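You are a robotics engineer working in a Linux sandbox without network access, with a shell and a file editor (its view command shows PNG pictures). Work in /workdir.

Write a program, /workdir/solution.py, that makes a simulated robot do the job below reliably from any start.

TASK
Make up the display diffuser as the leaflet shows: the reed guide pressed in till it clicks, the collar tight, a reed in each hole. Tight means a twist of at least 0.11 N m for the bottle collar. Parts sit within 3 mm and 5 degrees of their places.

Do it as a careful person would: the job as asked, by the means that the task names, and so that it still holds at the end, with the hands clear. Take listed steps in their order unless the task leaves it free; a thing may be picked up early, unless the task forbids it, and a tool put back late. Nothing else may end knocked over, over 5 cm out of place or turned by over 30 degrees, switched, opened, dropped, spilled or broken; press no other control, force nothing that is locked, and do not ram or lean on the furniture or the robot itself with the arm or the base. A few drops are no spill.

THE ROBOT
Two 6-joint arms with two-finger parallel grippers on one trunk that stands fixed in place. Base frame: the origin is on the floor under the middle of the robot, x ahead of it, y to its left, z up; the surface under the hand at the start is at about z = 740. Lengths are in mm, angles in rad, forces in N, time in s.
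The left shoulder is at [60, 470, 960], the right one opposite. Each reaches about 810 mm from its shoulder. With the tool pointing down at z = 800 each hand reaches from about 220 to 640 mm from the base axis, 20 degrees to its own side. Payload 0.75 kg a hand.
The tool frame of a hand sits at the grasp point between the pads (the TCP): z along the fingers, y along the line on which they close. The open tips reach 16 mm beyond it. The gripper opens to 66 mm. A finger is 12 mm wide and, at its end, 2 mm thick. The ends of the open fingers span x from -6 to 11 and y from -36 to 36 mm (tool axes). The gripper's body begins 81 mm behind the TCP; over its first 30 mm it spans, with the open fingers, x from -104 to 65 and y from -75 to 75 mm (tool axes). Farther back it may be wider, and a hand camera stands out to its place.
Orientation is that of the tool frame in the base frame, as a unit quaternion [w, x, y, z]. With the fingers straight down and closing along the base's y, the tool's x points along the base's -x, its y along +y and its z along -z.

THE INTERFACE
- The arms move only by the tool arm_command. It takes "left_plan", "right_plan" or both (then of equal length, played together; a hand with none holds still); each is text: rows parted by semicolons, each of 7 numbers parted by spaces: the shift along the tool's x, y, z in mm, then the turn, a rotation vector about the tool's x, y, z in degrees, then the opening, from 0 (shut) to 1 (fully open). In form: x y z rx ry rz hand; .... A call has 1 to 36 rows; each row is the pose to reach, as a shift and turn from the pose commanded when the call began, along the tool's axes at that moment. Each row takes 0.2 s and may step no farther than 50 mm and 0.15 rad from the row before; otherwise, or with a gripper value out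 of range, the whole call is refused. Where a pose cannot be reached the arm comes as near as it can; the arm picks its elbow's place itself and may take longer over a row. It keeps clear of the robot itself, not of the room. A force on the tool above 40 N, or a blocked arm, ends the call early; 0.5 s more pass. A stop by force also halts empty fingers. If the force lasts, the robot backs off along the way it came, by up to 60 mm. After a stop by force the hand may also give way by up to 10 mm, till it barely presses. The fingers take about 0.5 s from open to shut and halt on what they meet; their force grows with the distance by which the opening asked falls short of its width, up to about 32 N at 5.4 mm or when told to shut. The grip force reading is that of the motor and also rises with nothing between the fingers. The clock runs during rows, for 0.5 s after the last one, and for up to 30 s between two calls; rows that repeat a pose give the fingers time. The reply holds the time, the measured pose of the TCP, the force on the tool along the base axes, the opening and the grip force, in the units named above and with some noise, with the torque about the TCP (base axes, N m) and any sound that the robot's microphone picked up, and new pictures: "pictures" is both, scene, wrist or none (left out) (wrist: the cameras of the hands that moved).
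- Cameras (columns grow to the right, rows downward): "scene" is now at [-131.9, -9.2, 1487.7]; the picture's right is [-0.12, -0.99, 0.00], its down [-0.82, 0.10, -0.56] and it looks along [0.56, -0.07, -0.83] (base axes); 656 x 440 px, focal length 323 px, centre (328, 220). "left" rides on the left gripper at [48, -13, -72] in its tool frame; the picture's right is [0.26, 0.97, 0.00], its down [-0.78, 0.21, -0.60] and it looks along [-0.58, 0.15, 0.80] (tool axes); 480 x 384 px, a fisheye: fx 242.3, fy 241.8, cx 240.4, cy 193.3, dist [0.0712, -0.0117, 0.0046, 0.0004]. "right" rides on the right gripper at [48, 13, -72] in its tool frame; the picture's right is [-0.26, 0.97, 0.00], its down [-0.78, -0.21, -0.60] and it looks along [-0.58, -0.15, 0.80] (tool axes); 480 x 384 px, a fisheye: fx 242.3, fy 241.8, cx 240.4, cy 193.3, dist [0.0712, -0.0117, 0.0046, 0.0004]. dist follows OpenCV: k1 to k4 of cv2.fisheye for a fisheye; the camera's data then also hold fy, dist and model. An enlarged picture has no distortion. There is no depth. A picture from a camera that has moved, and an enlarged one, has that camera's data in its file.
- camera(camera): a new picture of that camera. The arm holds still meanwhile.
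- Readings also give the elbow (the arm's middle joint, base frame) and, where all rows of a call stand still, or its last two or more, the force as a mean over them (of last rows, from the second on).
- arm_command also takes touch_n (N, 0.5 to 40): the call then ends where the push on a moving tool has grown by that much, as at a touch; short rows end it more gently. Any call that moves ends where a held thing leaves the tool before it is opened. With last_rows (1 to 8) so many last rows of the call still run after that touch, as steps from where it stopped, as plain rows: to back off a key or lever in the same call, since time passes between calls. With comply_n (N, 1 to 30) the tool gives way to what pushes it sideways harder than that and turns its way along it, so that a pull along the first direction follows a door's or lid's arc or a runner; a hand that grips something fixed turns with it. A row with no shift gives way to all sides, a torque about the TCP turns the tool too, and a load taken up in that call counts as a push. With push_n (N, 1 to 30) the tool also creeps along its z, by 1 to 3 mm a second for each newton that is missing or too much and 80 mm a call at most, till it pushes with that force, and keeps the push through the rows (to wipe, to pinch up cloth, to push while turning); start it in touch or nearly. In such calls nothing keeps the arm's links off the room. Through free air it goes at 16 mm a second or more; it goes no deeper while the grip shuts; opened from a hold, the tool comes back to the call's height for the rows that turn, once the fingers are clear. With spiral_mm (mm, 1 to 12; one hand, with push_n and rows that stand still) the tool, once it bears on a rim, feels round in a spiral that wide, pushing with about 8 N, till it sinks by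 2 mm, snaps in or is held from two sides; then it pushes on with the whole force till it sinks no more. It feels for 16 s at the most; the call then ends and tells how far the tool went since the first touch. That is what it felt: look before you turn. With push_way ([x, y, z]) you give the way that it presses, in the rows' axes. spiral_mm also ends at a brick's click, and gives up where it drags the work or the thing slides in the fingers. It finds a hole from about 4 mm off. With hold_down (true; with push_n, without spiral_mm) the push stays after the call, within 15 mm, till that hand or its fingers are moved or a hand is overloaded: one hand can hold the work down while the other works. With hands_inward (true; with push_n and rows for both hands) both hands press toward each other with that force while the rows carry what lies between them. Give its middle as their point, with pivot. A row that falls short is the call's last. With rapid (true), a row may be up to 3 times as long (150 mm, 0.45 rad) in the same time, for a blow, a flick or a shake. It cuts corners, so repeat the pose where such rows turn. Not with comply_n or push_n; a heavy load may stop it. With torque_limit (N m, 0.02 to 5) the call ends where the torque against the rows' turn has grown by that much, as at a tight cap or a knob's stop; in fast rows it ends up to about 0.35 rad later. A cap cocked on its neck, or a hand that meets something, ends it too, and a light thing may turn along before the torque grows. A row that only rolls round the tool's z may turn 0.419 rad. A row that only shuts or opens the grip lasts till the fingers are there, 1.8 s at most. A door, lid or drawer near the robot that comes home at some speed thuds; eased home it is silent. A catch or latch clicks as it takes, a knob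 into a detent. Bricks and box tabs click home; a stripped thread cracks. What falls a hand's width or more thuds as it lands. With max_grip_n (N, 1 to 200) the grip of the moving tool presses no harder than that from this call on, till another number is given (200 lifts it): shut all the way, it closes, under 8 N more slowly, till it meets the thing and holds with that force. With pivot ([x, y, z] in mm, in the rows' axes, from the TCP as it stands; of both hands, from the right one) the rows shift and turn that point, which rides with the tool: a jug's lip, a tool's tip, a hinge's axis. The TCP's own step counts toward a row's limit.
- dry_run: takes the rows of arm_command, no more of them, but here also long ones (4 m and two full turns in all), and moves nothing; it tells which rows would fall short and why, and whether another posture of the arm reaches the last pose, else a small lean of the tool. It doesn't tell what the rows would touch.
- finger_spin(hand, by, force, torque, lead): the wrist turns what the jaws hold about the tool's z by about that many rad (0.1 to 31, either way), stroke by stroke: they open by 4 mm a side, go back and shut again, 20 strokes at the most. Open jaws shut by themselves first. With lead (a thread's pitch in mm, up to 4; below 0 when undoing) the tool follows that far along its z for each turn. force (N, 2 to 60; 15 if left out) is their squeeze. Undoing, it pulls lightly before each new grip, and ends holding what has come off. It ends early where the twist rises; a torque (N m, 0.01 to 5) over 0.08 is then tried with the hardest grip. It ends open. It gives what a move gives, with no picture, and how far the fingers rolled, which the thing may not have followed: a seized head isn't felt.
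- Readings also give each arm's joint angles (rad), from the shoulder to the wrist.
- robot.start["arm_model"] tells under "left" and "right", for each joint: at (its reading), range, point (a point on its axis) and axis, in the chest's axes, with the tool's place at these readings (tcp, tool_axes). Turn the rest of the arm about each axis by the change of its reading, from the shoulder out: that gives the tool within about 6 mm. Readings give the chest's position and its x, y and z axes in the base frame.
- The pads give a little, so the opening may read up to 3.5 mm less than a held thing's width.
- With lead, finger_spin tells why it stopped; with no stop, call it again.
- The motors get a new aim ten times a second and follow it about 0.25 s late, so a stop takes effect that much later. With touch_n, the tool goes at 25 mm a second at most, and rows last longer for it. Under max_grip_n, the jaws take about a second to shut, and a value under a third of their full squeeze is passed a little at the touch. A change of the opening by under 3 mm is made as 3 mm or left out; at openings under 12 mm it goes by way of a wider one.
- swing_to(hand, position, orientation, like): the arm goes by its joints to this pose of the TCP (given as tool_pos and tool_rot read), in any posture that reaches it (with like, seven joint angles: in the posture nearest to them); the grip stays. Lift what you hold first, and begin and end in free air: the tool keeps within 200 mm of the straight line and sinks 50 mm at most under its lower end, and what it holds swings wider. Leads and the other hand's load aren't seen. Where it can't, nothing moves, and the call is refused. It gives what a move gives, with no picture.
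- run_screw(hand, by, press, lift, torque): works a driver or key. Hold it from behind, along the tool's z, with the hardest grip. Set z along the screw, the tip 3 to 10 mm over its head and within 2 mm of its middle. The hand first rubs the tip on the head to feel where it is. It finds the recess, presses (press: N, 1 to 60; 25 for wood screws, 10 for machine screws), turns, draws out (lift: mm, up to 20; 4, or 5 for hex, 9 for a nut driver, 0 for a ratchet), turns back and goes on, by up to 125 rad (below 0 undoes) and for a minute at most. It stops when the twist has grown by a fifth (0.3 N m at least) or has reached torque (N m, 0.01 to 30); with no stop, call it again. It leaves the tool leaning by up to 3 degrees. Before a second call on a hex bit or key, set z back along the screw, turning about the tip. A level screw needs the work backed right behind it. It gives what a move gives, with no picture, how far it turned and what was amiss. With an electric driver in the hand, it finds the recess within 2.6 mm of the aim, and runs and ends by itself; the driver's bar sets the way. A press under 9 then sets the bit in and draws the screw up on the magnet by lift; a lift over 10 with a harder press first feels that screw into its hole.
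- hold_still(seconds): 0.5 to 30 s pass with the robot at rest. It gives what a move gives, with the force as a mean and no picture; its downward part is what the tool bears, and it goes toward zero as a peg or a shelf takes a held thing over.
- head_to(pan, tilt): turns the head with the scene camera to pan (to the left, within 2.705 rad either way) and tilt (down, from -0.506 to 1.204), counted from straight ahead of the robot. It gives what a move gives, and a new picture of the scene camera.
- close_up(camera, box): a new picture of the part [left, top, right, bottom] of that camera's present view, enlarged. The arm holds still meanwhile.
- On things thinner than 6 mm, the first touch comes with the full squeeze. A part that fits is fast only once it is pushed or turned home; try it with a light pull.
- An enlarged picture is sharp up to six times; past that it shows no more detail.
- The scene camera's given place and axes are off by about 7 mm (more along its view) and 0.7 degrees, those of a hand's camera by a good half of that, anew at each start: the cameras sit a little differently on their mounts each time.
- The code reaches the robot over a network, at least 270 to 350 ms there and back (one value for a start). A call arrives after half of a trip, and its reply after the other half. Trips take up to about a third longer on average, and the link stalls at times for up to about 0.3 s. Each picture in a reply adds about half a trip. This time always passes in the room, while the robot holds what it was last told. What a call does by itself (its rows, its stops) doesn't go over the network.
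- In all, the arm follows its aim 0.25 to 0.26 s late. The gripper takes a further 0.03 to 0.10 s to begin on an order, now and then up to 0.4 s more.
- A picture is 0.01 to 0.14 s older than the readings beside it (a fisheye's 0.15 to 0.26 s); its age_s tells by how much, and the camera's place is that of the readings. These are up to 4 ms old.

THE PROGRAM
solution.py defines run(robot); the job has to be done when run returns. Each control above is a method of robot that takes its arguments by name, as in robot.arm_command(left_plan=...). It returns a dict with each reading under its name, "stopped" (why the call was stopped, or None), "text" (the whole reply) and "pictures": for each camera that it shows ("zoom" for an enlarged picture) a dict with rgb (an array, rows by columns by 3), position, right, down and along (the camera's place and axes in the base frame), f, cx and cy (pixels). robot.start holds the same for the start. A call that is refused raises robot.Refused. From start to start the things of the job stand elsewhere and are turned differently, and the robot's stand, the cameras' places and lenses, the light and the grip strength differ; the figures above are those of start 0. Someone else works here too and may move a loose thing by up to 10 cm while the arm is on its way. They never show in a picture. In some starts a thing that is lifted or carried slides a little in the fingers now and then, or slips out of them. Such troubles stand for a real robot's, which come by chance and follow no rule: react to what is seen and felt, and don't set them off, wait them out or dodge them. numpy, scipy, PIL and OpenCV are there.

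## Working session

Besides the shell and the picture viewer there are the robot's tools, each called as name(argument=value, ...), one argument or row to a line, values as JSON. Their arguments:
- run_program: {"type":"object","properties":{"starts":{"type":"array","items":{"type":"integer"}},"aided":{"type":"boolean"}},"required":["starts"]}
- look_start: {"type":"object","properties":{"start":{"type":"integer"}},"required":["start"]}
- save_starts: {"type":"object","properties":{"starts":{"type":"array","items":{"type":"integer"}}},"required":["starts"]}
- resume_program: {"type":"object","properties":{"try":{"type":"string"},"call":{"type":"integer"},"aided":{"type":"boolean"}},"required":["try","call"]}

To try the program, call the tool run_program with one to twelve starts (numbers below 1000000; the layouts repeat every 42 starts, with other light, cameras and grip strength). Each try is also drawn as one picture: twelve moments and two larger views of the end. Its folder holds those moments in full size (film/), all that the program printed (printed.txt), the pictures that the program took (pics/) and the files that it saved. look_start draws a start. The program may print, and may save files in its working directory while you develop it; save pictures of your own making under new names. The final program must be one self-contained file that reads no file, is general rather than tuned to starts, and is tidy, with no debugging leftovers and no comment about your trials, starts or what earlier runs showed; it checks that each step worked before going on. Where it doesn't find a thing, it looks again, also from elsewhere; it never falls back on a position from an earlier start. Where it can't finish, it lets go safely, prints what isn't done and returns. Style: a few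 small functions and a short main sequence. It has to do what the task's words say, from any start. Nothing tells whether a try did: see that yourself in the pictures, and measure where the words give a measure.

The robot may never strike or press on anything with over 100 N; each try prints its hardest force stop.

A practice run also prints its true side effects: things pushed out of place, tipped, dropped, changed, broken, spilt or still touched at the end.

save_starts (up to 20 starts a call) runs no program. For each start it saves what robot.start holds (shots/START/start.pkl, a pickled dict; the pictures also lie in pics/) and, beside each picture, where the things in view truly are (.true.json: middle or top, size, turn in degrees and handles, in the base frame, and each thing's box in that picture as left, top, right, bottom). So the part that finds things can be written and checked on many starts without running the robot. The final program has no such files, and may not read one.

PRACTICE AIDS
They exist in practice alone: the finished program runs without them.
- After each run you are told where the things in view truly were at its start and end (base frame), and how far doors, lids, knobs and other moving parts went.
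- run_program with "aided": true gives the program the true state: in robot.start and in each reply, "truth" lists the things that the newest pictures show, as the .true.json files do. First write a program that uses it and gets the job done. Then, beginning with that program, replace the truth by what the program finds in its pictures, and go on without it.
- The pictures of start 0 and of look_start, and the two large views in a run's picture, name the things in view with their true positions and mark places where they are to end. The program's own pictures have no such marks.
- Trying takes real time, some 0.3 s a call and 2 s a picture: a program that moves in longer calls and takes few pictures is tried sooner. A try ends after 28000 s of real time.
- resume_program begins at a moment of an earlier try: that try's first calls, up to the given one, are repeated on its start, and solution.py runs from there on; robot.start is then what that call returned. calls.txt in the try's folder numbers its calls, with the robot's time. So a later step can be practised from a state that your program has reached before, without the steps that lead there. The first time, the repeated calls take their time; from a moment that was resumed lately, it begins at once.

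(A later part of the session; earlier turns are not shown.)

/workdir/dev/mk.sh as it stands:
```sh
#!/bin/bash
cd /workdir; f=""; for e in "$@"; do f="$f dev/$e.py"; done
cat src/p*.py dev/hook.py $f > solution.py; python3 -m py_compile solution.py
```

```bash
cd /workdir; cat src/p6_plan.py src/p7_hands.py
```

```text
# ---------------------------------------------------------------- planning

PAD = np.array([1.0, 0.0, 11.0])
SQUEEZE = 15.0
SPINS = turn(np.outer(np.arange(48) * np.pi / 24, UP))
Pick = namedtuple('Pick', 'cost arm held p R')


def within(q):
    return np.all((q > LOWEST + [0.05, 0.05, 0.15, 0.05, 0.05, 0.05]) & (q < HIGHEST - 0.05), -1)


def strain(q):
    """How awkward a posture is."""
    elbow = 2 * np.maximum(1.1 - q[..., 2], 0) + np.maximum(q[..., 2] - 2.4, 0)
    wrist = 0.3 * np.abs(q[..., 3]) + 2 * np.maximum(0.5 - np.abs(q[..., 4]), 0) + 0.1 * np.abs(q[..., 5])
    return np.where(within(q), 4 * elbow ** 2 + wrist, np.inf)


def rate(bench, arm, p, R, opening, back=0.0, but=(), shown=None):
    """The cost of each of these tool poses; endless where the hand cannot be, or cannot come from so far back.

    A pose with hardly any room costs more than SQUEEZE.
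    shown is a point that the hand should not hide from the camera on the head.
    """
    lean = angle(R[..., 2], -UP)
    cost = np.maximum(*(strain(arm.joints(p - k * R[..., 2], R)) for k in (0, back)))
    cost = np.where(lean < 1.1, cost + 0.6 * lean + 2 * np.abs(R[..., 2, 1]), np.inf)
    fit, points = np.isfinite(cost), hand_points(opening)
    if back:
        points = np.vstack([points, points[::3] - back / 2 * UP, points[::3] - back * UP])
    cloud = p[fit, None] + points @ np.swapaxes(R[fit], 1, 2)
    margin = np.minimum(3.0 - 0.07 * points[:, 2], 10)
    for body in bench.things(but):
        room = np.min(body.distance(cloud) - margin, -1)
        cost[fit] += np.where(room > -5, np.exp(-np.abs(room) / 6) + 3 * np.maximum(-room, 0) + SQUEEZE * (room < -1.5), np.inf)
    if shown is not None:
        sight = unit(bench.scene.view.p - shown)
        aside = np.where((cloud - shown) @ sight > 25, length(np.cross(cloud - shown, sight)), np.inf)
        cost[fit] += 2 * np.exp(-aside.min(-1) / 15)
    return cost


def viewing(arm, target, distance, R):
    """Where the TCP is when the hand's camera has a target well in view."""
    return target - np.asarray(distance)[..., None] * (R @ unit([-0.3, 0.1 * arm.side, 0.95])) - R @ arm.mount[0]


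def vantage(bench, arms, target, distance, radius, but=()):
    """The arm and the pose from which a ball round a point is best seen."""
    azimuth, pitch, far = grid(np.arange(12) * np.pi / 6, np.arange(-0.75, 0.8, 0.25), distance * np.array([1, 1.3, 1.7]))
    R, rim, options = facing(azimuth, pitch), circle(target, radius, 8)[0], []
    for rank, arm in enumerate(arms):
        p = viewing(arm, target, far, R)
        eyes = p + R @ arm.mount[0]
        sights = rim[:, None] + unit(eyes[:, None] - rim)[:, :, None] * np.arange(10, 160, 10)[:, None]
        hidden = np.mean(bench.room(sights, but).min(-1) < 2, -1)
        cost = rate(bench, arm, p - 15 * UP, R, JAWS) + 2 * far / distance + 6 * hidden + 0.3 * rank
        options.append((cost.min(), rank, p[cost.argmin()], R[cost.argmin()]))
    cost, rank, p, R = min(options)
    if not np.isfinite(cost):
        raise Setback('no hand can get a look')
    return arms[rank], p, R


def opening_for(shape):
    return min(2 * shape.radius + 15, JAWS)


def run_up(held):
    """How far the hand draws back to be clear of what it holds."""
    return max(35 - held.hull()[:, 2].min(), 35) if held.shape is not REED else 40.0


def lean_of(held):
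    """By how much the tool leans when it holds this part upright."""
    return np.arctan2(-held.axis[0], -held.axis[2])


def picks(bench, arm, part, leans):
    """The best way to take a part for each of these leans of the tool against the part's axis."""
    axes = facing(bearing(part.axis), np.pi - angle(part.axis, UP)) @ SPINS
    but = [part, bench.table, bench.felt] if part.shape is REED else [part]
    found = []
    for lean in leans:
        best = Pick(np.inf, arm, None, None, None)
        for rank, height in enumerate(part.shape.grips):
            if best.cost < 2 + rank ** 2:
                break
            own = facing(0, lean).T
            held, R = Body(part.shape, PAD - height * own[:, 2], own), axes @ own.T
            p = part.p - R @ held.p
            cost = rate(bench, arm, p, R, opening_for(part.shape), run_up(held), but) + rank ** 2
            if cost.min() < best.cost:
                best = Pick(cost.min(), arm, held, p[cost.argmin()], R[cost.argmin()])
        found += [best] if best.held else []
    return found


def placings(held, centre, tilt):
    """The tool poses, all round, at which a held part has its middle at this point and this tilt."""
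    lean = lean_of(held)
    R = facing(0, lean - np.copysign(tilt, lean))
    R = SPINS @ turn_onto(R @ held.axis, R @ facing(0, lean)[2]) @ R
    return centre - R @ held.p, R


def best_placing(bench, arm, held, centre, tilt, but=(), shown=None):
    """The cost and the tool pose of the best way to bring a held part there; a lying one must be takable from its top."""
    p, R = placings(held, centre, tilt)
    cost = rate(bench, arm, p, R, opening_for(held.shape), run_up(held), but, shown)
    cost[bench.room(p[:, None] + held.hull() @ np.swapaxes(R, 1, 2), [bench.table, bench.felt, *but]).min(1) < 5] = np.inf
    if tilt == np.pi / 2 and held.shape is not REED:
        again = facing(bearing(-R @ held.axis), 0.7)
        cost += np.minimum(rate(bench, arm, centre - again @ PAD, again, opening_for(held.shape), 40, but), 6)
    return cost.min(), p[cost.argmin()], R[cost.argmin()]


def free_spots(bench, arms, but=()):
    """Level, roomy places that these arms reach with ease, the best first."""
    places = bench.board.centre + box(np.arange(-140, 161, 20), np.arange(-300, 301, 20), 0) @ bench.board.R.T
    rim = bench.felt.distance(places + 400 * UP)
    places[:, 2] = bench.floor(places)
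    room = np.minimum(bench.room(places + 12 * UP, [bench.table, bench.felt, *but]), 2 * np.abs(rim))
    far = np.max([length((places - arm.base)[:, :2]) for arm in arms], 0)
    cost = np.exp((55 - room) / 25) + (np.maximum(far - 480, 0) / 100) ** 2 + 0.3 * (rim > 0)
    spots = []
    while len(spots) < 5 and np.isfinite(cost.min()):
        spots.append(places[cost.argmin()])
        cost[(length(places - spots[-1]) < 50) | (room < 40)] = np.inf
    return spots


def best_stop(bench, arms, held, but=()):
    """The cost, pose and tilt at which the first of these arms best puts a part down, as upright as it can."""
    spots = free_spots(bench, arms, but)
    for tilt in [np.pi / 2] if held.shape is REED else [0, np.pi / 2, np.pi]:
        if abs(abs(lean_of(held)) - tilt) < 1.1:
            middle = max(held.shape.radius, 10) if tilt == np.pi / 2 else held.shape.height / 2
            cost, p, R = min(((cost + 0.2 * rank, p, R) for rank, spot in enumerate(spots) for cost, p, R in
                              [best_placing(bench, arms[0], held, spot + middle * UP, tilt, but)]), key=lambda one: one[0])
            if cost < SQUEEZE:
                return cost + 4 * tilt, p, R
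    return np.inf, None, None


def nearest_first(bench, point):
    return sorted(bench.arms, key=lambda arm: length((point - arm.base)[:2]))


def stack(bench):
    """The plinth and the parts that stand on it."""
    return [body for body in (bench.plinth, *bench.parts.values()) if length((body.p - bench.plinth.p)[:2]) < RECESS_RADIUS]


def next_move(bench, part, centre, most_lean):
    """The best way to take a part, and whether it can be fitted from that hold or has to be put down first."""
    arms, moves = nearest_first(bench, centre), []
    builders = [arm for arm in arms if arm is arms[0] or length((centre - arm.base)[:2]) < 540]
    leans = [lean for lean in np.radians(np.arange(-175, 181, 5)) if abs(abs(lean) - angle(part.axis, UP)) < 1.1]
    for pick in sorted((pick for arm in arms for pick in picks(bench, arm, part, leans)), key=lambda pick: pick.cost):
        lean, least = abs(lean_of(pick.held)), min([move[0] for move in moves], default=np.inf)
        if pick.arm in builders and lean < most_lean and pick.cost < least:
            cost = best_placing(bench, pick.arm, pick.held, centre, 0, [part, *stack(bench)], centre + part.shape.foot)[0]
            moves.append((pick.cost + cost + 3.5 * lean - 1.5 * lean_of(pick.held), pick, True))
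        if pick.cost + 4 < least:
            moves.append((pick.cost + best_stop(bench, [pick.arm, arms[0]], pick.held, [part])[0] + 4, pick, False))
    cost, *move = min(moves, key=lambda move: move[0], default=[np.inf])
    if not np.isfinite(cost):
        raise Setback('no hand can take the %s' % part.shape.name)
    return move


def way_to(bench, arm, goal, lowest):
    """Joint angles that lead to the goal, no higher above this level than it takes to keep clear of everything."""
    points = np.vstack([hand_points(round(max(arm.width, arm.opening)))] + ([arm.held.hull()] if arm.held else []))
    ways = []
    for level, inward in zip(*grid(lowest + np.array([0, 30, 60, 100, 150, 220]), (0, 70))):
        stops = [arm.q, goal]
        for q in stops[:2]:
            p, R = arm.pose(q)
            rise = max(level - (p + points @ R.T)[:, 2].min(), 0)
            stops.insert(-1, np.clip(arm.joints(p + [-inward, 0, rise], R, q), LOWEST + 0.1, HIGHEST - 0.05) if rise + inward else q)
        p, R = arm.pose(np.vstack([np.linspace(a, b, count) for a, b, count in zip(stops, stops[1:], (6, 24, 6))]))
        room = bench.room(p[:, None] + points @ np.swapaxes(R, 1, 2)).min(1)
        wanted = np.minimum(np.minimum(room[0] + 0.2 * length(p - p[0]), room[-1] + 0.2 * length(p - p[-1])), 30)
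        ways.append((max(np.max(wanted - room), 3), len(ways), stops[1:]))
        if ways[-1][0] == 3:
            break
    return min(ways)[2]

# ---------------------------------------------------------------- moving and looking

def travel(bench, arm, p, R):
    """Take a hand to a pose, clear of everything on the bench."""
    goal = arm.joints(p, R)
    for _ in range(3):
        if arm.follow(np.repeat(arm.aims(way_to(bench, arm, goal, TABLE + (25 if arm.held else 130))), 2, 0)):
            return arm.swing(goal)
        if arm.reply['stopped']:
            break
    raise Setback('the %s arm was stopped on its way' % arm.name)


def parking(arm):
    return arm.shoulder + [250, 0, 90], facing(0, 0)


def park(bench, but=()):
    """Get the arms out of the way."""
    for arm in bench.arms:
        if arm not in but and not arm.parked:
            travel(bench, arm, *parking(arm))
            arm.parked = True


def visit(bench, arm, p, R, opening=JAWS, staying=None):
    park(bench, [arm, staying])
    arm.grip(opening)
    travel(bench, arm, p, R)


def calibrate(bench, arm):
    """Look at the board from postures that differ as much as they can."""
    board = bench.board
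    swing, pitch, roll, along, far = grid([-0.6, 0, 0.6], [-0.3, 0, 0.3, 0.6], [-0.9, 0, 0.9], [-100, 0, 100], [230, 320])
    target = board.seat + along[:, None] * board.R[:, 1]
    R = facing(bearing(target - arm.shoulder) + swing, pitch, roll + swing)
    p = viewing(arm, target, far, R)
    q = arm.joints(p, R)
    q = q[within(q) & (q[:, 2] < 2.3) & (q[:, 4] > 0.5) & (p[:, 2] > 900) & (p[:, 1] * arm.side > -200) &
          (p[:, 0] > 260) & (p[:, 0] < board.centre[0] + 110)]
    spread = q * [3, 2, 2, 1.5, 1.5, 0.7]
    choice, gaps = length(spread - spread.mean(0)).argmin(), np.inf
    for _ in range(min(len(q), 14)):
        visit(bench, arm, *arm.pose(q[choice]))
        arm.look(board)
        if len(arm.sightings) == 8:
            return
        gaps = np.minimum(gaps, length(spread - spread[choice]))
        choice = gaps.argmax()
    if len(arm.sightings) < 4:
        raise Failed('the %s hand cannot make out the board' % arm.name)


def set_up(robot):
    arms = [Arm(robot, 'left'), Arm(robot, 'right')]
    for arm in arms:
        arm.swing(arm.joints(*parking(arm)))
        arm.parked = True
    bench = Bench(Scene(robot), arms)
    for arm in arms:
        calibrate(bench, arm)
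    return bench


def plain(body):
    """Whether the pictures leave no doubt about this fit."""
    return body.merit > 3.0 and body.allround > 0.3 and body.merit * body.support > (1.6 if body.shape is BOTTLE else 2.1)


def look_at(bench, point, distance, radius, but=()):
    """A close-up from the hand that sees a point best."""
    arm, p, R = vantage(bench, nearest_first(bench, point), point, distance, 20, but)
    visit(bench, arm, p, R)
    return arm.picture(point, radius).without(arm.solids()[:2])


def lookouts(bench):
    """Sets of pictures of the table: from the head, then from the hands, first of what the platform hides."""
    park(bench)
    yield bench.tiles()
    x, y = bench.board.centre[:2]
    strip = box(bench.platform.p[0] + 30, y + np.array([200, 60, -80, -220, 340]), FELT + 11)
    rest = box([x - 100, x + 20, x + 140], y + np.array([100, -100, 300, -300]), FELT + 11)
    for point in [*strip, *rest]:
        try:
            yield [look_at(bench, point, 260, 125)]
        except Setback:
            continue


def make_out(bench, view, guess):
    """The part near a guess, if the picture shows it plainly and it is not the other small part."""
    shape = guess.shape
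    rivals = [shape] if shape is BOTTLE else [shape, COLLAR if shape is GUIDE else GUIDE]
    rough = [bench.resting(view, rival, guess.p, 0.3 * shape.height + 8) for rival in rivals]
    rough.append(Body(shape, view.on_level(view.project(rough[0].p), bench.fallen(rough[0]).p[2])))
    part = max([search_near([view], guess, 12, 0.08)] + [search_near([view], body, 4, 0.08) for body in rough], key=worth)
    return part if part.shape is shape and plain(part) else None


def inspect(bench, guess):
    """The part that a hand's camera finds where it is guessed to be, or None."""
    shape = guess.shape
    bench.parts[shape] = guess
    return make_out(bench, look_at(bench, guess.p, 170 + shape.height / 2, 1.5 * shape.size + 20, [guess]), guess)


def locate(bench, shape):
    """Find a part: where it was last seen, or else wherever the cameras show it."""
    if bench.sure and shape in bench.parts:
        return bench.parts[shape]
    part = shape in bench.parts and inspect(bench, bench.parts[shape])
    places = lookouts(bench)
    while not part:
        bench.parts.pop(shape, None)
        views = next(places, None)
        if views is None:
            raise Failed('the %s is nowhere to be seen' % shape.name)
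        guesses = bench.guesses(views, shape, 10)[:3] if len(views) > 1 else bench.guesses(views, shape, 5)[:1]
        part = next(filter(None, (inspect(bench, guess) for guess in guesses if guess.merit > 1.8)), None)
    bench.parts[shape], bench.sure = part, True
    return part


def misplacement(view, body, rise):
    """How far from its known place a picture shows an upright body that may be so far off in height, or None."""
    steps = np.arange(-8, 9)
    seen = search([view], [body], box(steps, steps, 0), 0.8, [2, 2, rise, 0.001, 0.001, 0.001], 1)
    return seen.p - body.p if seen.support > 0.45 and seen.count > 30 else None


def find_plinth(bench):
    """Look for the plinth where it was last seen, or else round about."""
    plinth, spread = bench.plinth, [3, 3, 0.01, 0.001, 0.001, 0.05]
    cells, rough, fine = np.arange(-120, 121, 40), np.arange(-20, 21, 2.5), np.arange(-8, 9)

    def fitted(view, guess):
        hidden = [body.hull() + guess.p - plinth.p for body in stack(bench)[1:]]
        return search([view.without(hidden)], [guess], box(fine, fine, 0), 1.0, spread, 1)

    seen = fitted(bench.scene.picture(plinth.p, 90).without_robot(), plinth)
    if seen.support < 0.65:
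        view = bench.scene.picture(plinth.p, 210).without_robot()
        guesses = [Body(PLINTH, plinth.p + [x, y, 0], turn(yaw * UP) @ plinth.R)
                   for x, y, yaw in box(cells, cells, np.linspace(-0.4, 0.4, 9))]
        guess = search([view], guesses, box(rough, rough, 0), 2.0, spread, 4)
        seen = max((fitted(view, guess.moved(shift)) for shift in box((0, -16, 16), 0, 0)), key=worth)
    if seen.support > 0.65:
        bench.shift_plinth((seen.p - plinth.p) * (1 - UP))
        plinth.R = seen.R


def anchored(bench, arm, eye, target, around, radius, hide=()):
    """Close-ups from the head and from the hand eye that agree on where the target stands."""
    far, near = (camera.picture(around, radius).without(arm.solids()) for camera in (bench.scene, eye))
    moved = misplacement(far.without(hide), target, 0.01)
    if moved is not None:
        bench.shift_plinth(moved * (1 - UP))
    parts, sighted = [body.hull() for body in bench.parts.values()], False
    for body, rise, hidden in ((bench.plinth, 1.5, [*hide, *parts]), (target, 0.01, hide)):
        error = misplacement(near.without(hidden), body, rise)
        if error is not None:
            near, sighted = near.placed(near.p - error, near.R), True
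            eye.errors[12:15] -= error
    if not sighted or (moved is None and error is None):
        raise Setback('the %s is not where it was' % target.shape.name)
    return [near] if moved is None else [far, near]


# ---------------------------------------------------------------- taking and putting

def clasp(arm, part, held, R):
    """From a little way back, bring the pads round a part and shut them."""
    p, way = part.p - R @ held.p, R[:, 2]
    if not (arm.glide(p - run_up(held) * way, R) and arm.glide(p - 12 * way, R)):
        raise Setback('the hand was stopped on its way to the %s' % part.shape.name)
    arm.poise(p - 6 * way, R, way=way, within=1.0)
    if not arm.feel(6 * way):
        arm.ease()
    arm.grip(0)
    arm.rest()
    if not 1.0 < arm.width / part.shape.radius < 2.3:
        raise Setback('the fingers have not got the %s' % part.shape.name)
    arm.carry(part)


def reed_near(view, reed):
    """Find a lying reed again: first its line, then where that line ends."""
    turned = [Body(REED, reed.p, turn(yaw * UP) @ reed.R) for yaw in (0, -0.02, 0.02)]
    seen = search([view], turned, np.outer(np.arange(-9, 10), np.cross(reed.axis, UP)), 0.8, [1, 1, 0.3, 0.002, 0.002, 0.02], 3)
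    steps, side = np.arange(-15, 15.1, 0.5), 4 * unit(np.cross(seen.axis, view.p - seen.p))
    axis = seen.at(np.outer(steps, UP) - REED.foot)
    on, left, right = (view.sample(view.tone[..., 0], view.project(axis + k * side)) for k in (0, 1, -1))
    ridge = on - np.maximum(left, right)
    seen.p += steps[np.argmax(np.cumsum(ridge - ridge[:8].mean() / 2) - 0.2 * np.abs(steps))] * seen.axis
    return seen


def take(bench, pick, part, staying=None):
    """Look at a part once more from just above it, take it and lift it."""
    arm, held, shape = pick.arm, pick.held, part.shape
    visit(bench, arm, pick.p - run_up(held) * pick.R[:, 2], pick.R, opening_for(shape), staying)
    if shape is REED:
        seen = reed_near(arm.picture(part.at(70 * UP), 90).without(arm.solids()[:2]), part)
    else:
        seen = search_near([arm.picture(part.p, 1.25 * shape.size + 14).without(arm.solids()[:2])], part, 7, 0.06)
    if seen.merit * seen.support < 1:
        bench.missed += [part] if shape is REED else []
        raise Setback('the %s is no longer where it was' % shape.name)
    clasp(arm, seen, held, turn_onto(part.axis, seen.axis) @ pick.R)
    p, R = arm.pose()
    arm.glide(p - 40 * R[:, 2], R)


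def check_grip(arm):
    """See how the part lies in the hand; true if it was made out."""
    part = arm.carried()
    view = arm.picture(part.p, 1.25 * part.shape.size + 14).without(arm.solids()[:2])
    seen = search_again([view], arm.carried(), part.shape.height / 2)
    made_out = seen.support > 0.45 and seen.merit > 1.2
    if made_out:
        arm.carry(seen)
    return made_out


def let_go(bench, arm):
    """Open the fingers and draw back from the part."""
    arm.ease()
    part, back = arm.carried(), run_up(arm.held)
    p, R = arm.pose()
    arm.grip(opening_for(part.shape))
    arm.glide(p - back * R[:, 2], R)
    if part.shape is not REED:
        bench.parts[part.shape] = part


def put_down(bench, arm, taker):
    """Put the held part on a free place where the taker reaches it, as upright as can be."""
    _, p, R = best_stop(bench, [arm, taker], arm.held)
    if p is None:
        raise Setback('there is no place to put the %s down' % arm.held.shape.name)
    travel(bench, arm, p + 20 * UP, R)
    arm.poise(p + 7 * UP, R, within=2.0)
    arm.feel(-60 * UP)
    let_go(bench, arm)


def fetch(bench, shape, centre, most_lean):
    """Get a part into a hand that can fit it with its middle at this point; on the way it is put down and turned as needed."""
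    for _ in range(6):
        part = locate(bench, shape)
        pick, direct = next_move(bench, part, centre, most_lean)
        take(bench, pick, part)
        del bench.parts[shape]
        check_grip(pick.arm)
        if direct and abs(lean_of(pick.arm.held)) < most_lean + 0.15:
            return pick.arm
        put_down(bench, pick.arm, nearest_first(bench, centre)[0])
        bench.sure = False
    raise Setback('the %s will not stand upright' % shape.name)


def upright(arm, R, point):
    """The tool pose, near to these axes, at which the held part stands upright with its foot at a point."""
    R = turn_onto(R @ arm.held.axis, UP) @ R
    return point - R @ arm.held.at(arm.held.shape.foot), R


def lower_into(bench, arm, target, height, depth, least):
    """Line the held part up over a rim so high above the target's middle, and lower it till it stops, at least so deep."""
    shape, rim = arm.held.shape, target.p + height * UP
    others = [body for body in stack(bench)[1:] if body is not target]
    _, _, R = best_placing(bench, arm, arm.held, rim - depth * UP - shape.foot, 0, stack(bench), rim)
    travel(bench, arm, *upright(arm, R, rim + 16 * UP))
    nudge = np.zeros(3)
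    for attempt in range(10):
        part = arm.carried()
        hide = [body.hull() for body in (part, *others)]
        seen = search_again(anchored(bench, arm, arm, target, (part.p + target.p) / 2, target.shape.size + 40, hide),
                            arm.carried(), shape.height / 2)
        slid = length(seen.p - arm.carried().p) > 10 or angle(seen.axis, part.axis) > 0.35
        if seen.support > 0.52:
            arm.carry(seen)
        if slid or seen.merit < 1.2:
            raise Setback('the %s does not lie in the fingers as it did' % shape.name)
        rim, foot = target.p + height * UP, arm.held.at(shape.foot)
        p, R = upright(arm, R, rim + 5 * UP + nudge)
        miss = length(arm.off(p, R, foot)[:2])
        if miss > 0.5 or not attempt:
            arm.poise(p, R, foot)
        if miss < 1.5 and attempt:
            arm.feel(-(depth + 11) * UP)
            if rim[2] - arm.carried().at(shape.foot)[2] > (least if attempt < 3 else min(least, 4)):
                return
            nudge = turn(2.4 * UP) @ nudge if nudge.any() else -1.1 * unit(arm.off(p, R, foot) * (1 - UP))
            arm.poise(*upright(arm, R, rim + 5 * UP + nudge), foot)
    raise Setback('the %s does not go in' % shape.name)
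```

```bash
cd /workdir; cat src/p8_job.py; dev/mk.sh && echo built
```

```text
# ---------------------------------------------------------------- the job

THREAD_PITCH, TIGHT = 3.0, 0.16
BOTTLE_HEIGHT, NECK, GUIDE_HEIGHT, COLLAR_HEIGHT = 43.0, 43.0, 43.5, 41.5


def height_on(bench, arm, shape, target, height):
    """How high above the target's middle two cameras show a part, if it stands straight there."""
    hide = [body.hull() for body in bench.parts.values() if body.shape is not target.shape]
    views = anchored(bench, arm, arm, target, target.p + height / 2 * UP, target.shape.size + 40, hide)
    seen = search_again(views, Body(shape, target.p + height * UP))
    if seen.support < 0.35 or seen.merit < 2.5 or length((seen.p - target.p)[:2]) > 4 or angle(seen.axis, UP) > 0.2:
        raise Setback('the %s does not sit straight on the %s' % (shape.name, target.shape.name))
    bench.parts[shape] = Body(shape, seen.p)
    return seen.p[2] - target.p[2]


def on_neck(bench, shape):
    part, bottle = locate(bench, shape), bench.parts[BOTTLE]
    return length((part.p - bottle.p)[:2]) < 6 and angle(part.axis, UP) < 0.2


def seat_bottle(bench):
    plinth = bench.plinth
    arm = fetch(bench, BOTTLE, plinth.p + BOTTLE_HEIGHT * UP, 0.75)
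    lower_into(bench, arm, plinth, 17, 17, 13)
    let_go(bench, arm)
    if abs(height_on(bench, arm, BOTTLE, plinth, BOTTLE_HEIGHT) - BOTTLE_HEIGHT) > 2.5:
        raise Setback('the bottle is not down in the recess')
    bench.parts[BOTTLE].p[2] = plinth.p[2] + BOTTLE_HEIGHT


def clicked(bench):
    return any('snap' in arm.heard for arm in bench.arms)


def press_home(bench, arm, bottle):
    """Press on the middle of the guide with the shut fingers till it clicks, or bears more than the click takes."""
    spin, lean = grid(np.arange(24) * np.pi / 12, np.arange(-0.4, 0.41, 0.1))
    R, face = facing(spin, lean), (GUIDE_HEIGHT + GUIDE.height / 2) * UP
    tips = np.column_stack([3 + 5 * np.clip(lean / 0.1, -1, 1), 0 * lean, 0 * lean + 16.5])
    hand = face - np.einsum('nij,nj->ni', R, tips)
    best = np.argmin(rate(bench, arm, bottle.p + hand, R, 0, 30, [bottle, bench.parts[GUIDE]]) + np.abs(lean))
    hand, R, tip = hand[best], R[best], tips[best]
    visit(bench, arm, bottle.p + hand + 30 * UP, R)
    height_on(bench, arm, GUIDE, bottle, GUIDE_HEIGHT + 1)
    arm.grip(0)
    arm.poise(bottle.p + hand + 6 * UP, R, tip, within=1.0)
    arm.feel(-14 * UP)
    forces = [0.0, 0.0]
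    while len(forces) < 30 and min(forces[-2:]) < (12 if clicked(bench) else 32) and arm.bear(2.0, bottle.p + face, tip):
        forces.append(arm.force[2])
    arm.ease()
    arm.glide(bottle.p + hand + 30 * UP, R)
    arm.grip(JAWS)
    if not clicked(bench) and max(forces) < 30:
        raise Setback('the reed guide has not clicked')


def seat_guide(bench):
    bottle = bench.parts[BOTTLE]
    arm = nearest_first(bench, bottle.p)[0]
    if not clicked(bench) and not on_neck(bench, GUIDE):
        arm = fetch(bench, GUIDE, bottle.p + GUIDE_HEIGHT * UP, 0.45)
        lower_into(bench, arm, bottle, NECK, 6, 2)
        let_go(bench, arm)
    press_home(bench, arm, bottle)
    if height_on(bench, arm, GUIDE, bottle, GUIDE_HEIGHT) > GUIDE_HEIGHT + 3:
        raise Setback('the reed guide has not gone home')
    bench.parts[GUIDE].p = bottle.p + GUIDE_HEIGHT * UP


def twist(arm, press, most):
    """Turn the held collar clockwise as far as the arm goes, bearing down on it; true if it got tight."""
    (p, R), middle, path = arm.pose(), arm.carried().p, [arm.q]
    for turned in np.arange(0.1, most, 0.1):
        Q = turn(-turned * UP)
        q = arm.joints(middle + Q @ (p - middle) - turned / (2 * np.pi) * THREAD_PITCH * UP, Q @ R, path[-1])
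        if not within(q):
            break
        path.append(q)
    for share in (0.5, 1):
        arm.load = -share * press
        arm.follow([path[0] + arm.sag(path[0])])
    aims, twists, tight = arm.aims(path), [], False
    for k in range(1, len(aims), 4):
        free = arm.follow(aims[k:k + 4])
        twists.append(arm.torque[2])
        tight = len(twists) > 2 and np.mean(twists[-3:]) > arm.drag + TIGHT and min(twists[-3:]) > arm.drag + TIGHT / 2
        if tight or not free:
            break
    arm.load, arm.twists = 0.0, twists
    if len(twists) > 2:
        arm.drag = min(arm.drag, np.median(twists))
    return tight


def best_stroke(bench, arm, collar):
    """The hold on the collar, and the tool's axes, from which the hand can turn it far with little lean."""
    spins, strokes = bearing(collar.p - arm.base) + np.arange(2.4, -2.41, -0.1), []
    for lean in np.arange(0, 0.61, 0.1):
        own = facing(0, lean).T
        held, R = Body(COLLAR, PAD * UP - COLLAR.grips[0] * own[:, 2], own), facing(spins, lean)
        p = collar.p - R @ held.p
        free = rate(bench, arm, p, R, opening_for(COLLAR), run_up(held), bench.parts.values()) < SQUEEZE
        bounds = np.flatnonzero(np.diff(np.r_[0, free, 0])).reshape(-1, 2)
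        strokes += [(0.1 * (end - start - 1) - 4 * lean, 0.1 * (end - start - 1), held, R[start]) for start, end in bounds]
    if not strokes:
        raise Failed('no hand can turn the collar')
    return max(strokes, key=lambda stroke: stroke[0])[1:]


def tighten(bench, arm, bottle):
    """Turn the collar, stroke by stroke, till it is down and the twist has risen enough; once down, bear on it harder."""
    tight, press = False, 19
    for _ in range(24):
        collar = bench.parts[COLLAR]
        span, held, R = best_stroke(bench, arm, collar)
        if not tight:
            visit(bench, arm, collar.p - R @ held.p - run_up(held) * R[:, 2], R, opening_for(COLLAR))
        height = height_on(bench, arm, COLLAR, bottle, max(collar.p[2] - bottle.p[2], COLLAR_HEIGHT))
        if tight and height < COLLAR_HEIGHT + 2.5:
            return
        if tight:
            raise Setback('the collar is stuck before it is down')
        clasp(arm, Body(COLLAR, bottle.p + max(height, COLLAR_HEIGHT) * UP), held, R)
        tight = twist(arm, press, span)
        let_go(bench, arm)
        press = min(press + 2 * (height < COLLAR_HEIGHT + 1), 27)
    raise Setback('the collar does not get tight')


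def screw_collar(bench):
    bottle = bench.parts[BOTTLE]
    arm = nearest_first(bench, bottle.p)[0]
    if not on_neck(bench, COLLAR):
        arm = fetch(bench, COLLAR, bottle.p + (COLLAR_HEIGHT + 6) * UP, 0.45)
        lower_into(bench, arm, bottle, GUIDE_HEIGHT + GUIDE.height / 2, 16, 5)
        twist(arm, 10, 2.5)
        let_go(bench, arm)
    tighten(bench, arm, bottle)
    bench.parts[COLLAR].p = bottle.p + COLLAR_HEIGHT * UP


def watch(bench, watcher):
    """Put a hand's camera beside the bottle, across the sight of the head's."""
    R = facing(-watcher.side * np.pi / 2, 0.3)
    travel(bench, watcher, bench.parts[COLLAR].p + [0, 200 * watcher.side, 160] - R @ watcher.mount[0], R)


def find_holes(bench, arm, watcher):
    """The top of the guide, turned so that its holes lie where the pictures are darkest."""
    collar = bench.parts[COLLAR]
    views = anchored(bench, arm, watcher, collar, collar.p + 10 * UP, 35)
    mouths = [Body(MOUTH, collar.p + 10 * UP, turn(yaw * UP)) for yaw in np.radians(np.arange(0, 72, 3))]
    mouth = min(mouths, key=lambda mouth: sum(view.sample(view.tone, view.project(mouth.at(MOUTH.holes - UP))).sum()
                                              for view in views))
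    mouth = search(views, [mouth], np.zeros((1, 3)), 0.8, [1, 1, 0.01, 0.001, 0.001, 0.05], 1)
    if mouth.support < 0.4:
        raise Setback('the holes of the guide are not to be seen')
    return mouth


def find_reeds(bench):
    """Look for the reeds that are still loose."""
    for views in lookouts(bench):
        bench.lying = bench.reeds_in(views)[:len(MOUTH.holes) - len(bench.standing)]
        bench.lying = [reed for reed in bench.lying if reed.merit > 0.45]
        if bench.lying:
            return
    raise Failed('a reed is nowhere to be seen')


def take_reed(bench, arm, watcher):
    """Take the loose reed that is easiest to take, by one of its ends."""
    ways = []
    for k, reed in enumerate(list(bench.lying)):
        for R in (reed.R, reed.R * [1, -1, -1]):
            bench.lying[k] = Body(REED, reed.p, R)
            ways += [(pick.cost + 2 * abs(lean_of(pick.held) - np.pi / 2) - 3 * reed.merit, k, R, pick)
                     for pick in picks(bench, arm, bench.lying[k], np.radians([60, 75, 90, 105]))]
        bench.lying[k] = reed
    if not ways:
        raise Setback('no reed can be taken')
    _, k, R, pick = min(ways, key=lambda way: way[0])
    aside = (pick.p[1] - bench.plinth.p[1]) * arm.side > 60
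    take(bench, pick, Body(REED, bench.lying.pop(k).p, R), watcher if aside else None)


def hanging(arm, point):
    """The tool pose at which the held reed hangs straight down with its tip at a point."""
    p = point
    for _ in range(3):
        p, R = upright(arm, facing(bearing(p - arm.base), lean_of(arm.held)), point)
    return p, R


def sight_reed(bench, arm, watcher, mouth):
    """See from two sides how the reed hangs; true if it was about as thought."""
    reed, bunch = arm.carried(), mouth.p + COLLAR.corners * [0.65, 0.65, 5] + 60 * UP
    views = anchored(bench, arm, watcher, mouth, mouth.p + 70 * UP, 115, [body.hull() for body in (reed, *bench.standing)])
    views = [view.without([bunch] if bench.standing else []) for view in views]
    pad, across, steps = reed.at(REED.grips[0] * UP), arm.pose()[1][:, 1], np.arange(-8, 9)
    swings = [turn(a * across + b * np.cross(across, UP)) for a, b, _ in box(np.arange(-0.2, 0.21, 0.02), (-0.02, 0, 0.02), 0)]
    seen = search(views, [Body(REED, pad + Q @ (reed.p - pad), Q @ reed.R) for Q in swings], box(steps, steps, 0), 1.0,
                  [2, 2, 0.01, 0.02, 0.02, 0.02], 4)
    if len(views) < 2 or seen.support < 0.5:
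        return False
    arm.carry(seen)
    return angle(seen.axis, reed.axis) < 0.03


def stand_reed(bench, arm, watcher, mouth, hole):
    """Lower the held reed through a hole of the mouth and let it go."""
    beside = mouth.p + [-28, 28 * arm.side, 28]
    travel(bench, arm, *hanging(arm, beside))
    for _ in range(8):
        if sight_reed(bench, arm, watcher, mouth):
            arm.glide(*hanging(arm, mouth.at(hole) + 20 * UP))
            arm.poise(*hanging(arm, mouth.at(hole) + 9 * UP), arm.held.at(REED.foot))
            if arm.feel(-22 * UP):
                break
            arm.glide(*hanging(arm, mouth.at(hole) + 25 * UP))
        arm.glide(*hanging(arm, beside))
    else:
        raise Setback('the reed does not go into its hole')
    p, R = hanging(arm, mouth.at(hole) - 70 * UP)
    arm.glide(p, R, step=6)
    arm.grip(14)
    back = heading(bearing(-R[:, 2]))
    arm.glide(p + 25 * UP + 10 * back, R)
    arm.glide(p + 50 * UP + 100 * back, R)


def filled(view, mouth, hole):
    """Whether the tan of a reed crosses the pale far rim of a hole."""
    colours = cv2.GaussianBlur(view.rgb + np.float32(4), (0, 0), 1)
    rim = mouth.at(hole) + 2.8 * heading(bearing(mouth.p - view.p) + np.linspace(-0.7, 0.7, 13))
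    rim, face = (view.sample(colours, view.project(points)) for points in (rim, mouth.at(circle([0, 0, 0], 4.5, 40)[0])))
    pale = np.percentile(face, 90, 0)
    return np.max(rim[:, 0] / rim[:, 2]) > 1.27 * pale[0] / pale[2]


def empty_holes(bench, arm):
    """Look which holes have no reed yet; first come those that the arm and the head's camera find at the back."""
    mouth = bench.mouth
    view = bench.scene.picture(mouth.p, 60).without(arm.solids())
    moved = misplacement(view.without([reed.hull() for reed in bench.standing]), mouth, 0.01)
    if moved is None:
        raise Setback('the holes of the guide are not where they were')
    bench.shift_plinth(moved * (1 - UP))
    front = unit((arm.base - mouth.p) * (1 - UP)) + 0.5 * unit((view.p - mouth.p) * (1 - UP))
    bench.standing = [Body(REED, mouth.at(hole) + 10 * UP) for hole in MOUTH.holes if filled(view, mouth, hole)]
    return sorted((hole for hole in MOUTH.holes if not filled(view, mouth, hole)), key=lambda hole: mouth.at(hole) @ front)


def add_reed(bench):
    """Stand a reed in the next empty hole."""
    arm, watcher = nearest_first(bench, bench.rails[1].p)
    if not bench.mouth:
        find_reeds(bench)
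        watch(bench, watcher)
        bench.mouth = find_holes(bench, arm, watcher)
    holes = empty_holes(bench, arm)
    if not holes:
        return
    if not bench.lying:
        find_reeds(bench)
    take_reed(bench, arm, watcher)
    if watcher.parked:
        watch(bench, watcher)
    stand_reed(bench, arm, watcher, bench.mouth, holes[0])
    if len(empty_holes(bench, arm)) >= len(holes):
        raise Setback('the reed does not stand in its hole')


def free_hand(bench, arm):
    """Put down what a hand holds, draw it back and park it."""
    if arm.held:
        if arm.held.shape is not REED and not check_grip(arm):
            arm.carry(arm.carried().moved(-arm.held.shape.height / 2 * UP))
        put_down(bench, arm, arm)
    elif not arm.parked:
        arm.grip(max(arm.opening, min(arm.width + 20, JAWS)))
        p, R = arm.pose()
        if within(arm.joints(p - 30 * R[:, 2], R, arm.q)):
            arm.glide(p - 30 * R[:, 2], R)
    park(bench, [other for other in bench.arms if other is not arm])


def recover(bench):
    """After a setback, get the hands empty and out of the way, and doubt all that was seen."""
    for arm in 3 * bench.arms:
        try:
            free_hand(bench, arm)
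        except Setback as setback:
            print('Setback:', setback)
        if arm.lost and arm.lost.shape is not REED:
            bench.parts[arm.lost.shape] = bench.fallen(arm.lost)
        arm.lost = None
    bench.sure, bench.lying = False, []


def survey(bench):
    for shape in (BOTTLE, GUIDE, COLLAR):
        locate(bench, shape)


def persevere(bench, step, tries=6):
    """Do a step, and after a setback do it again."""
    for _ in range(tries):
        try:
            return step(bench)
        except Setback as setback:
            print('Setback:', setback)
            recover(bench)
            find_plinth(bench)
    raise Failed('too many setbacks')


def build(bench, steps):
    """Work through the steps, and strike each off when it is done."""
    try:
        while steps:
            persevere(bench, steps[0][0])
            del steps[0]
    except Failed:
        recover(bench)
        raise
    park(bench)


def run(robot):
    steps = [(survey, 'finding the parts'), (seat_bottle, 'the bottle'), (seat_guide, 'the reed guide'),
             (screw_collar, 'the collar')] + [(add_reed, 'a reed')] * len(MOUTH.holes)
    try:
        build(set_up(robot), steps)
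    except (Failed, Setback, robot.Refused) as reason:
        print('Stopped: %s. Not done: %s.' % (reason, ', '.join(name for _, name in steps) or 'parking the arms'))
built
```

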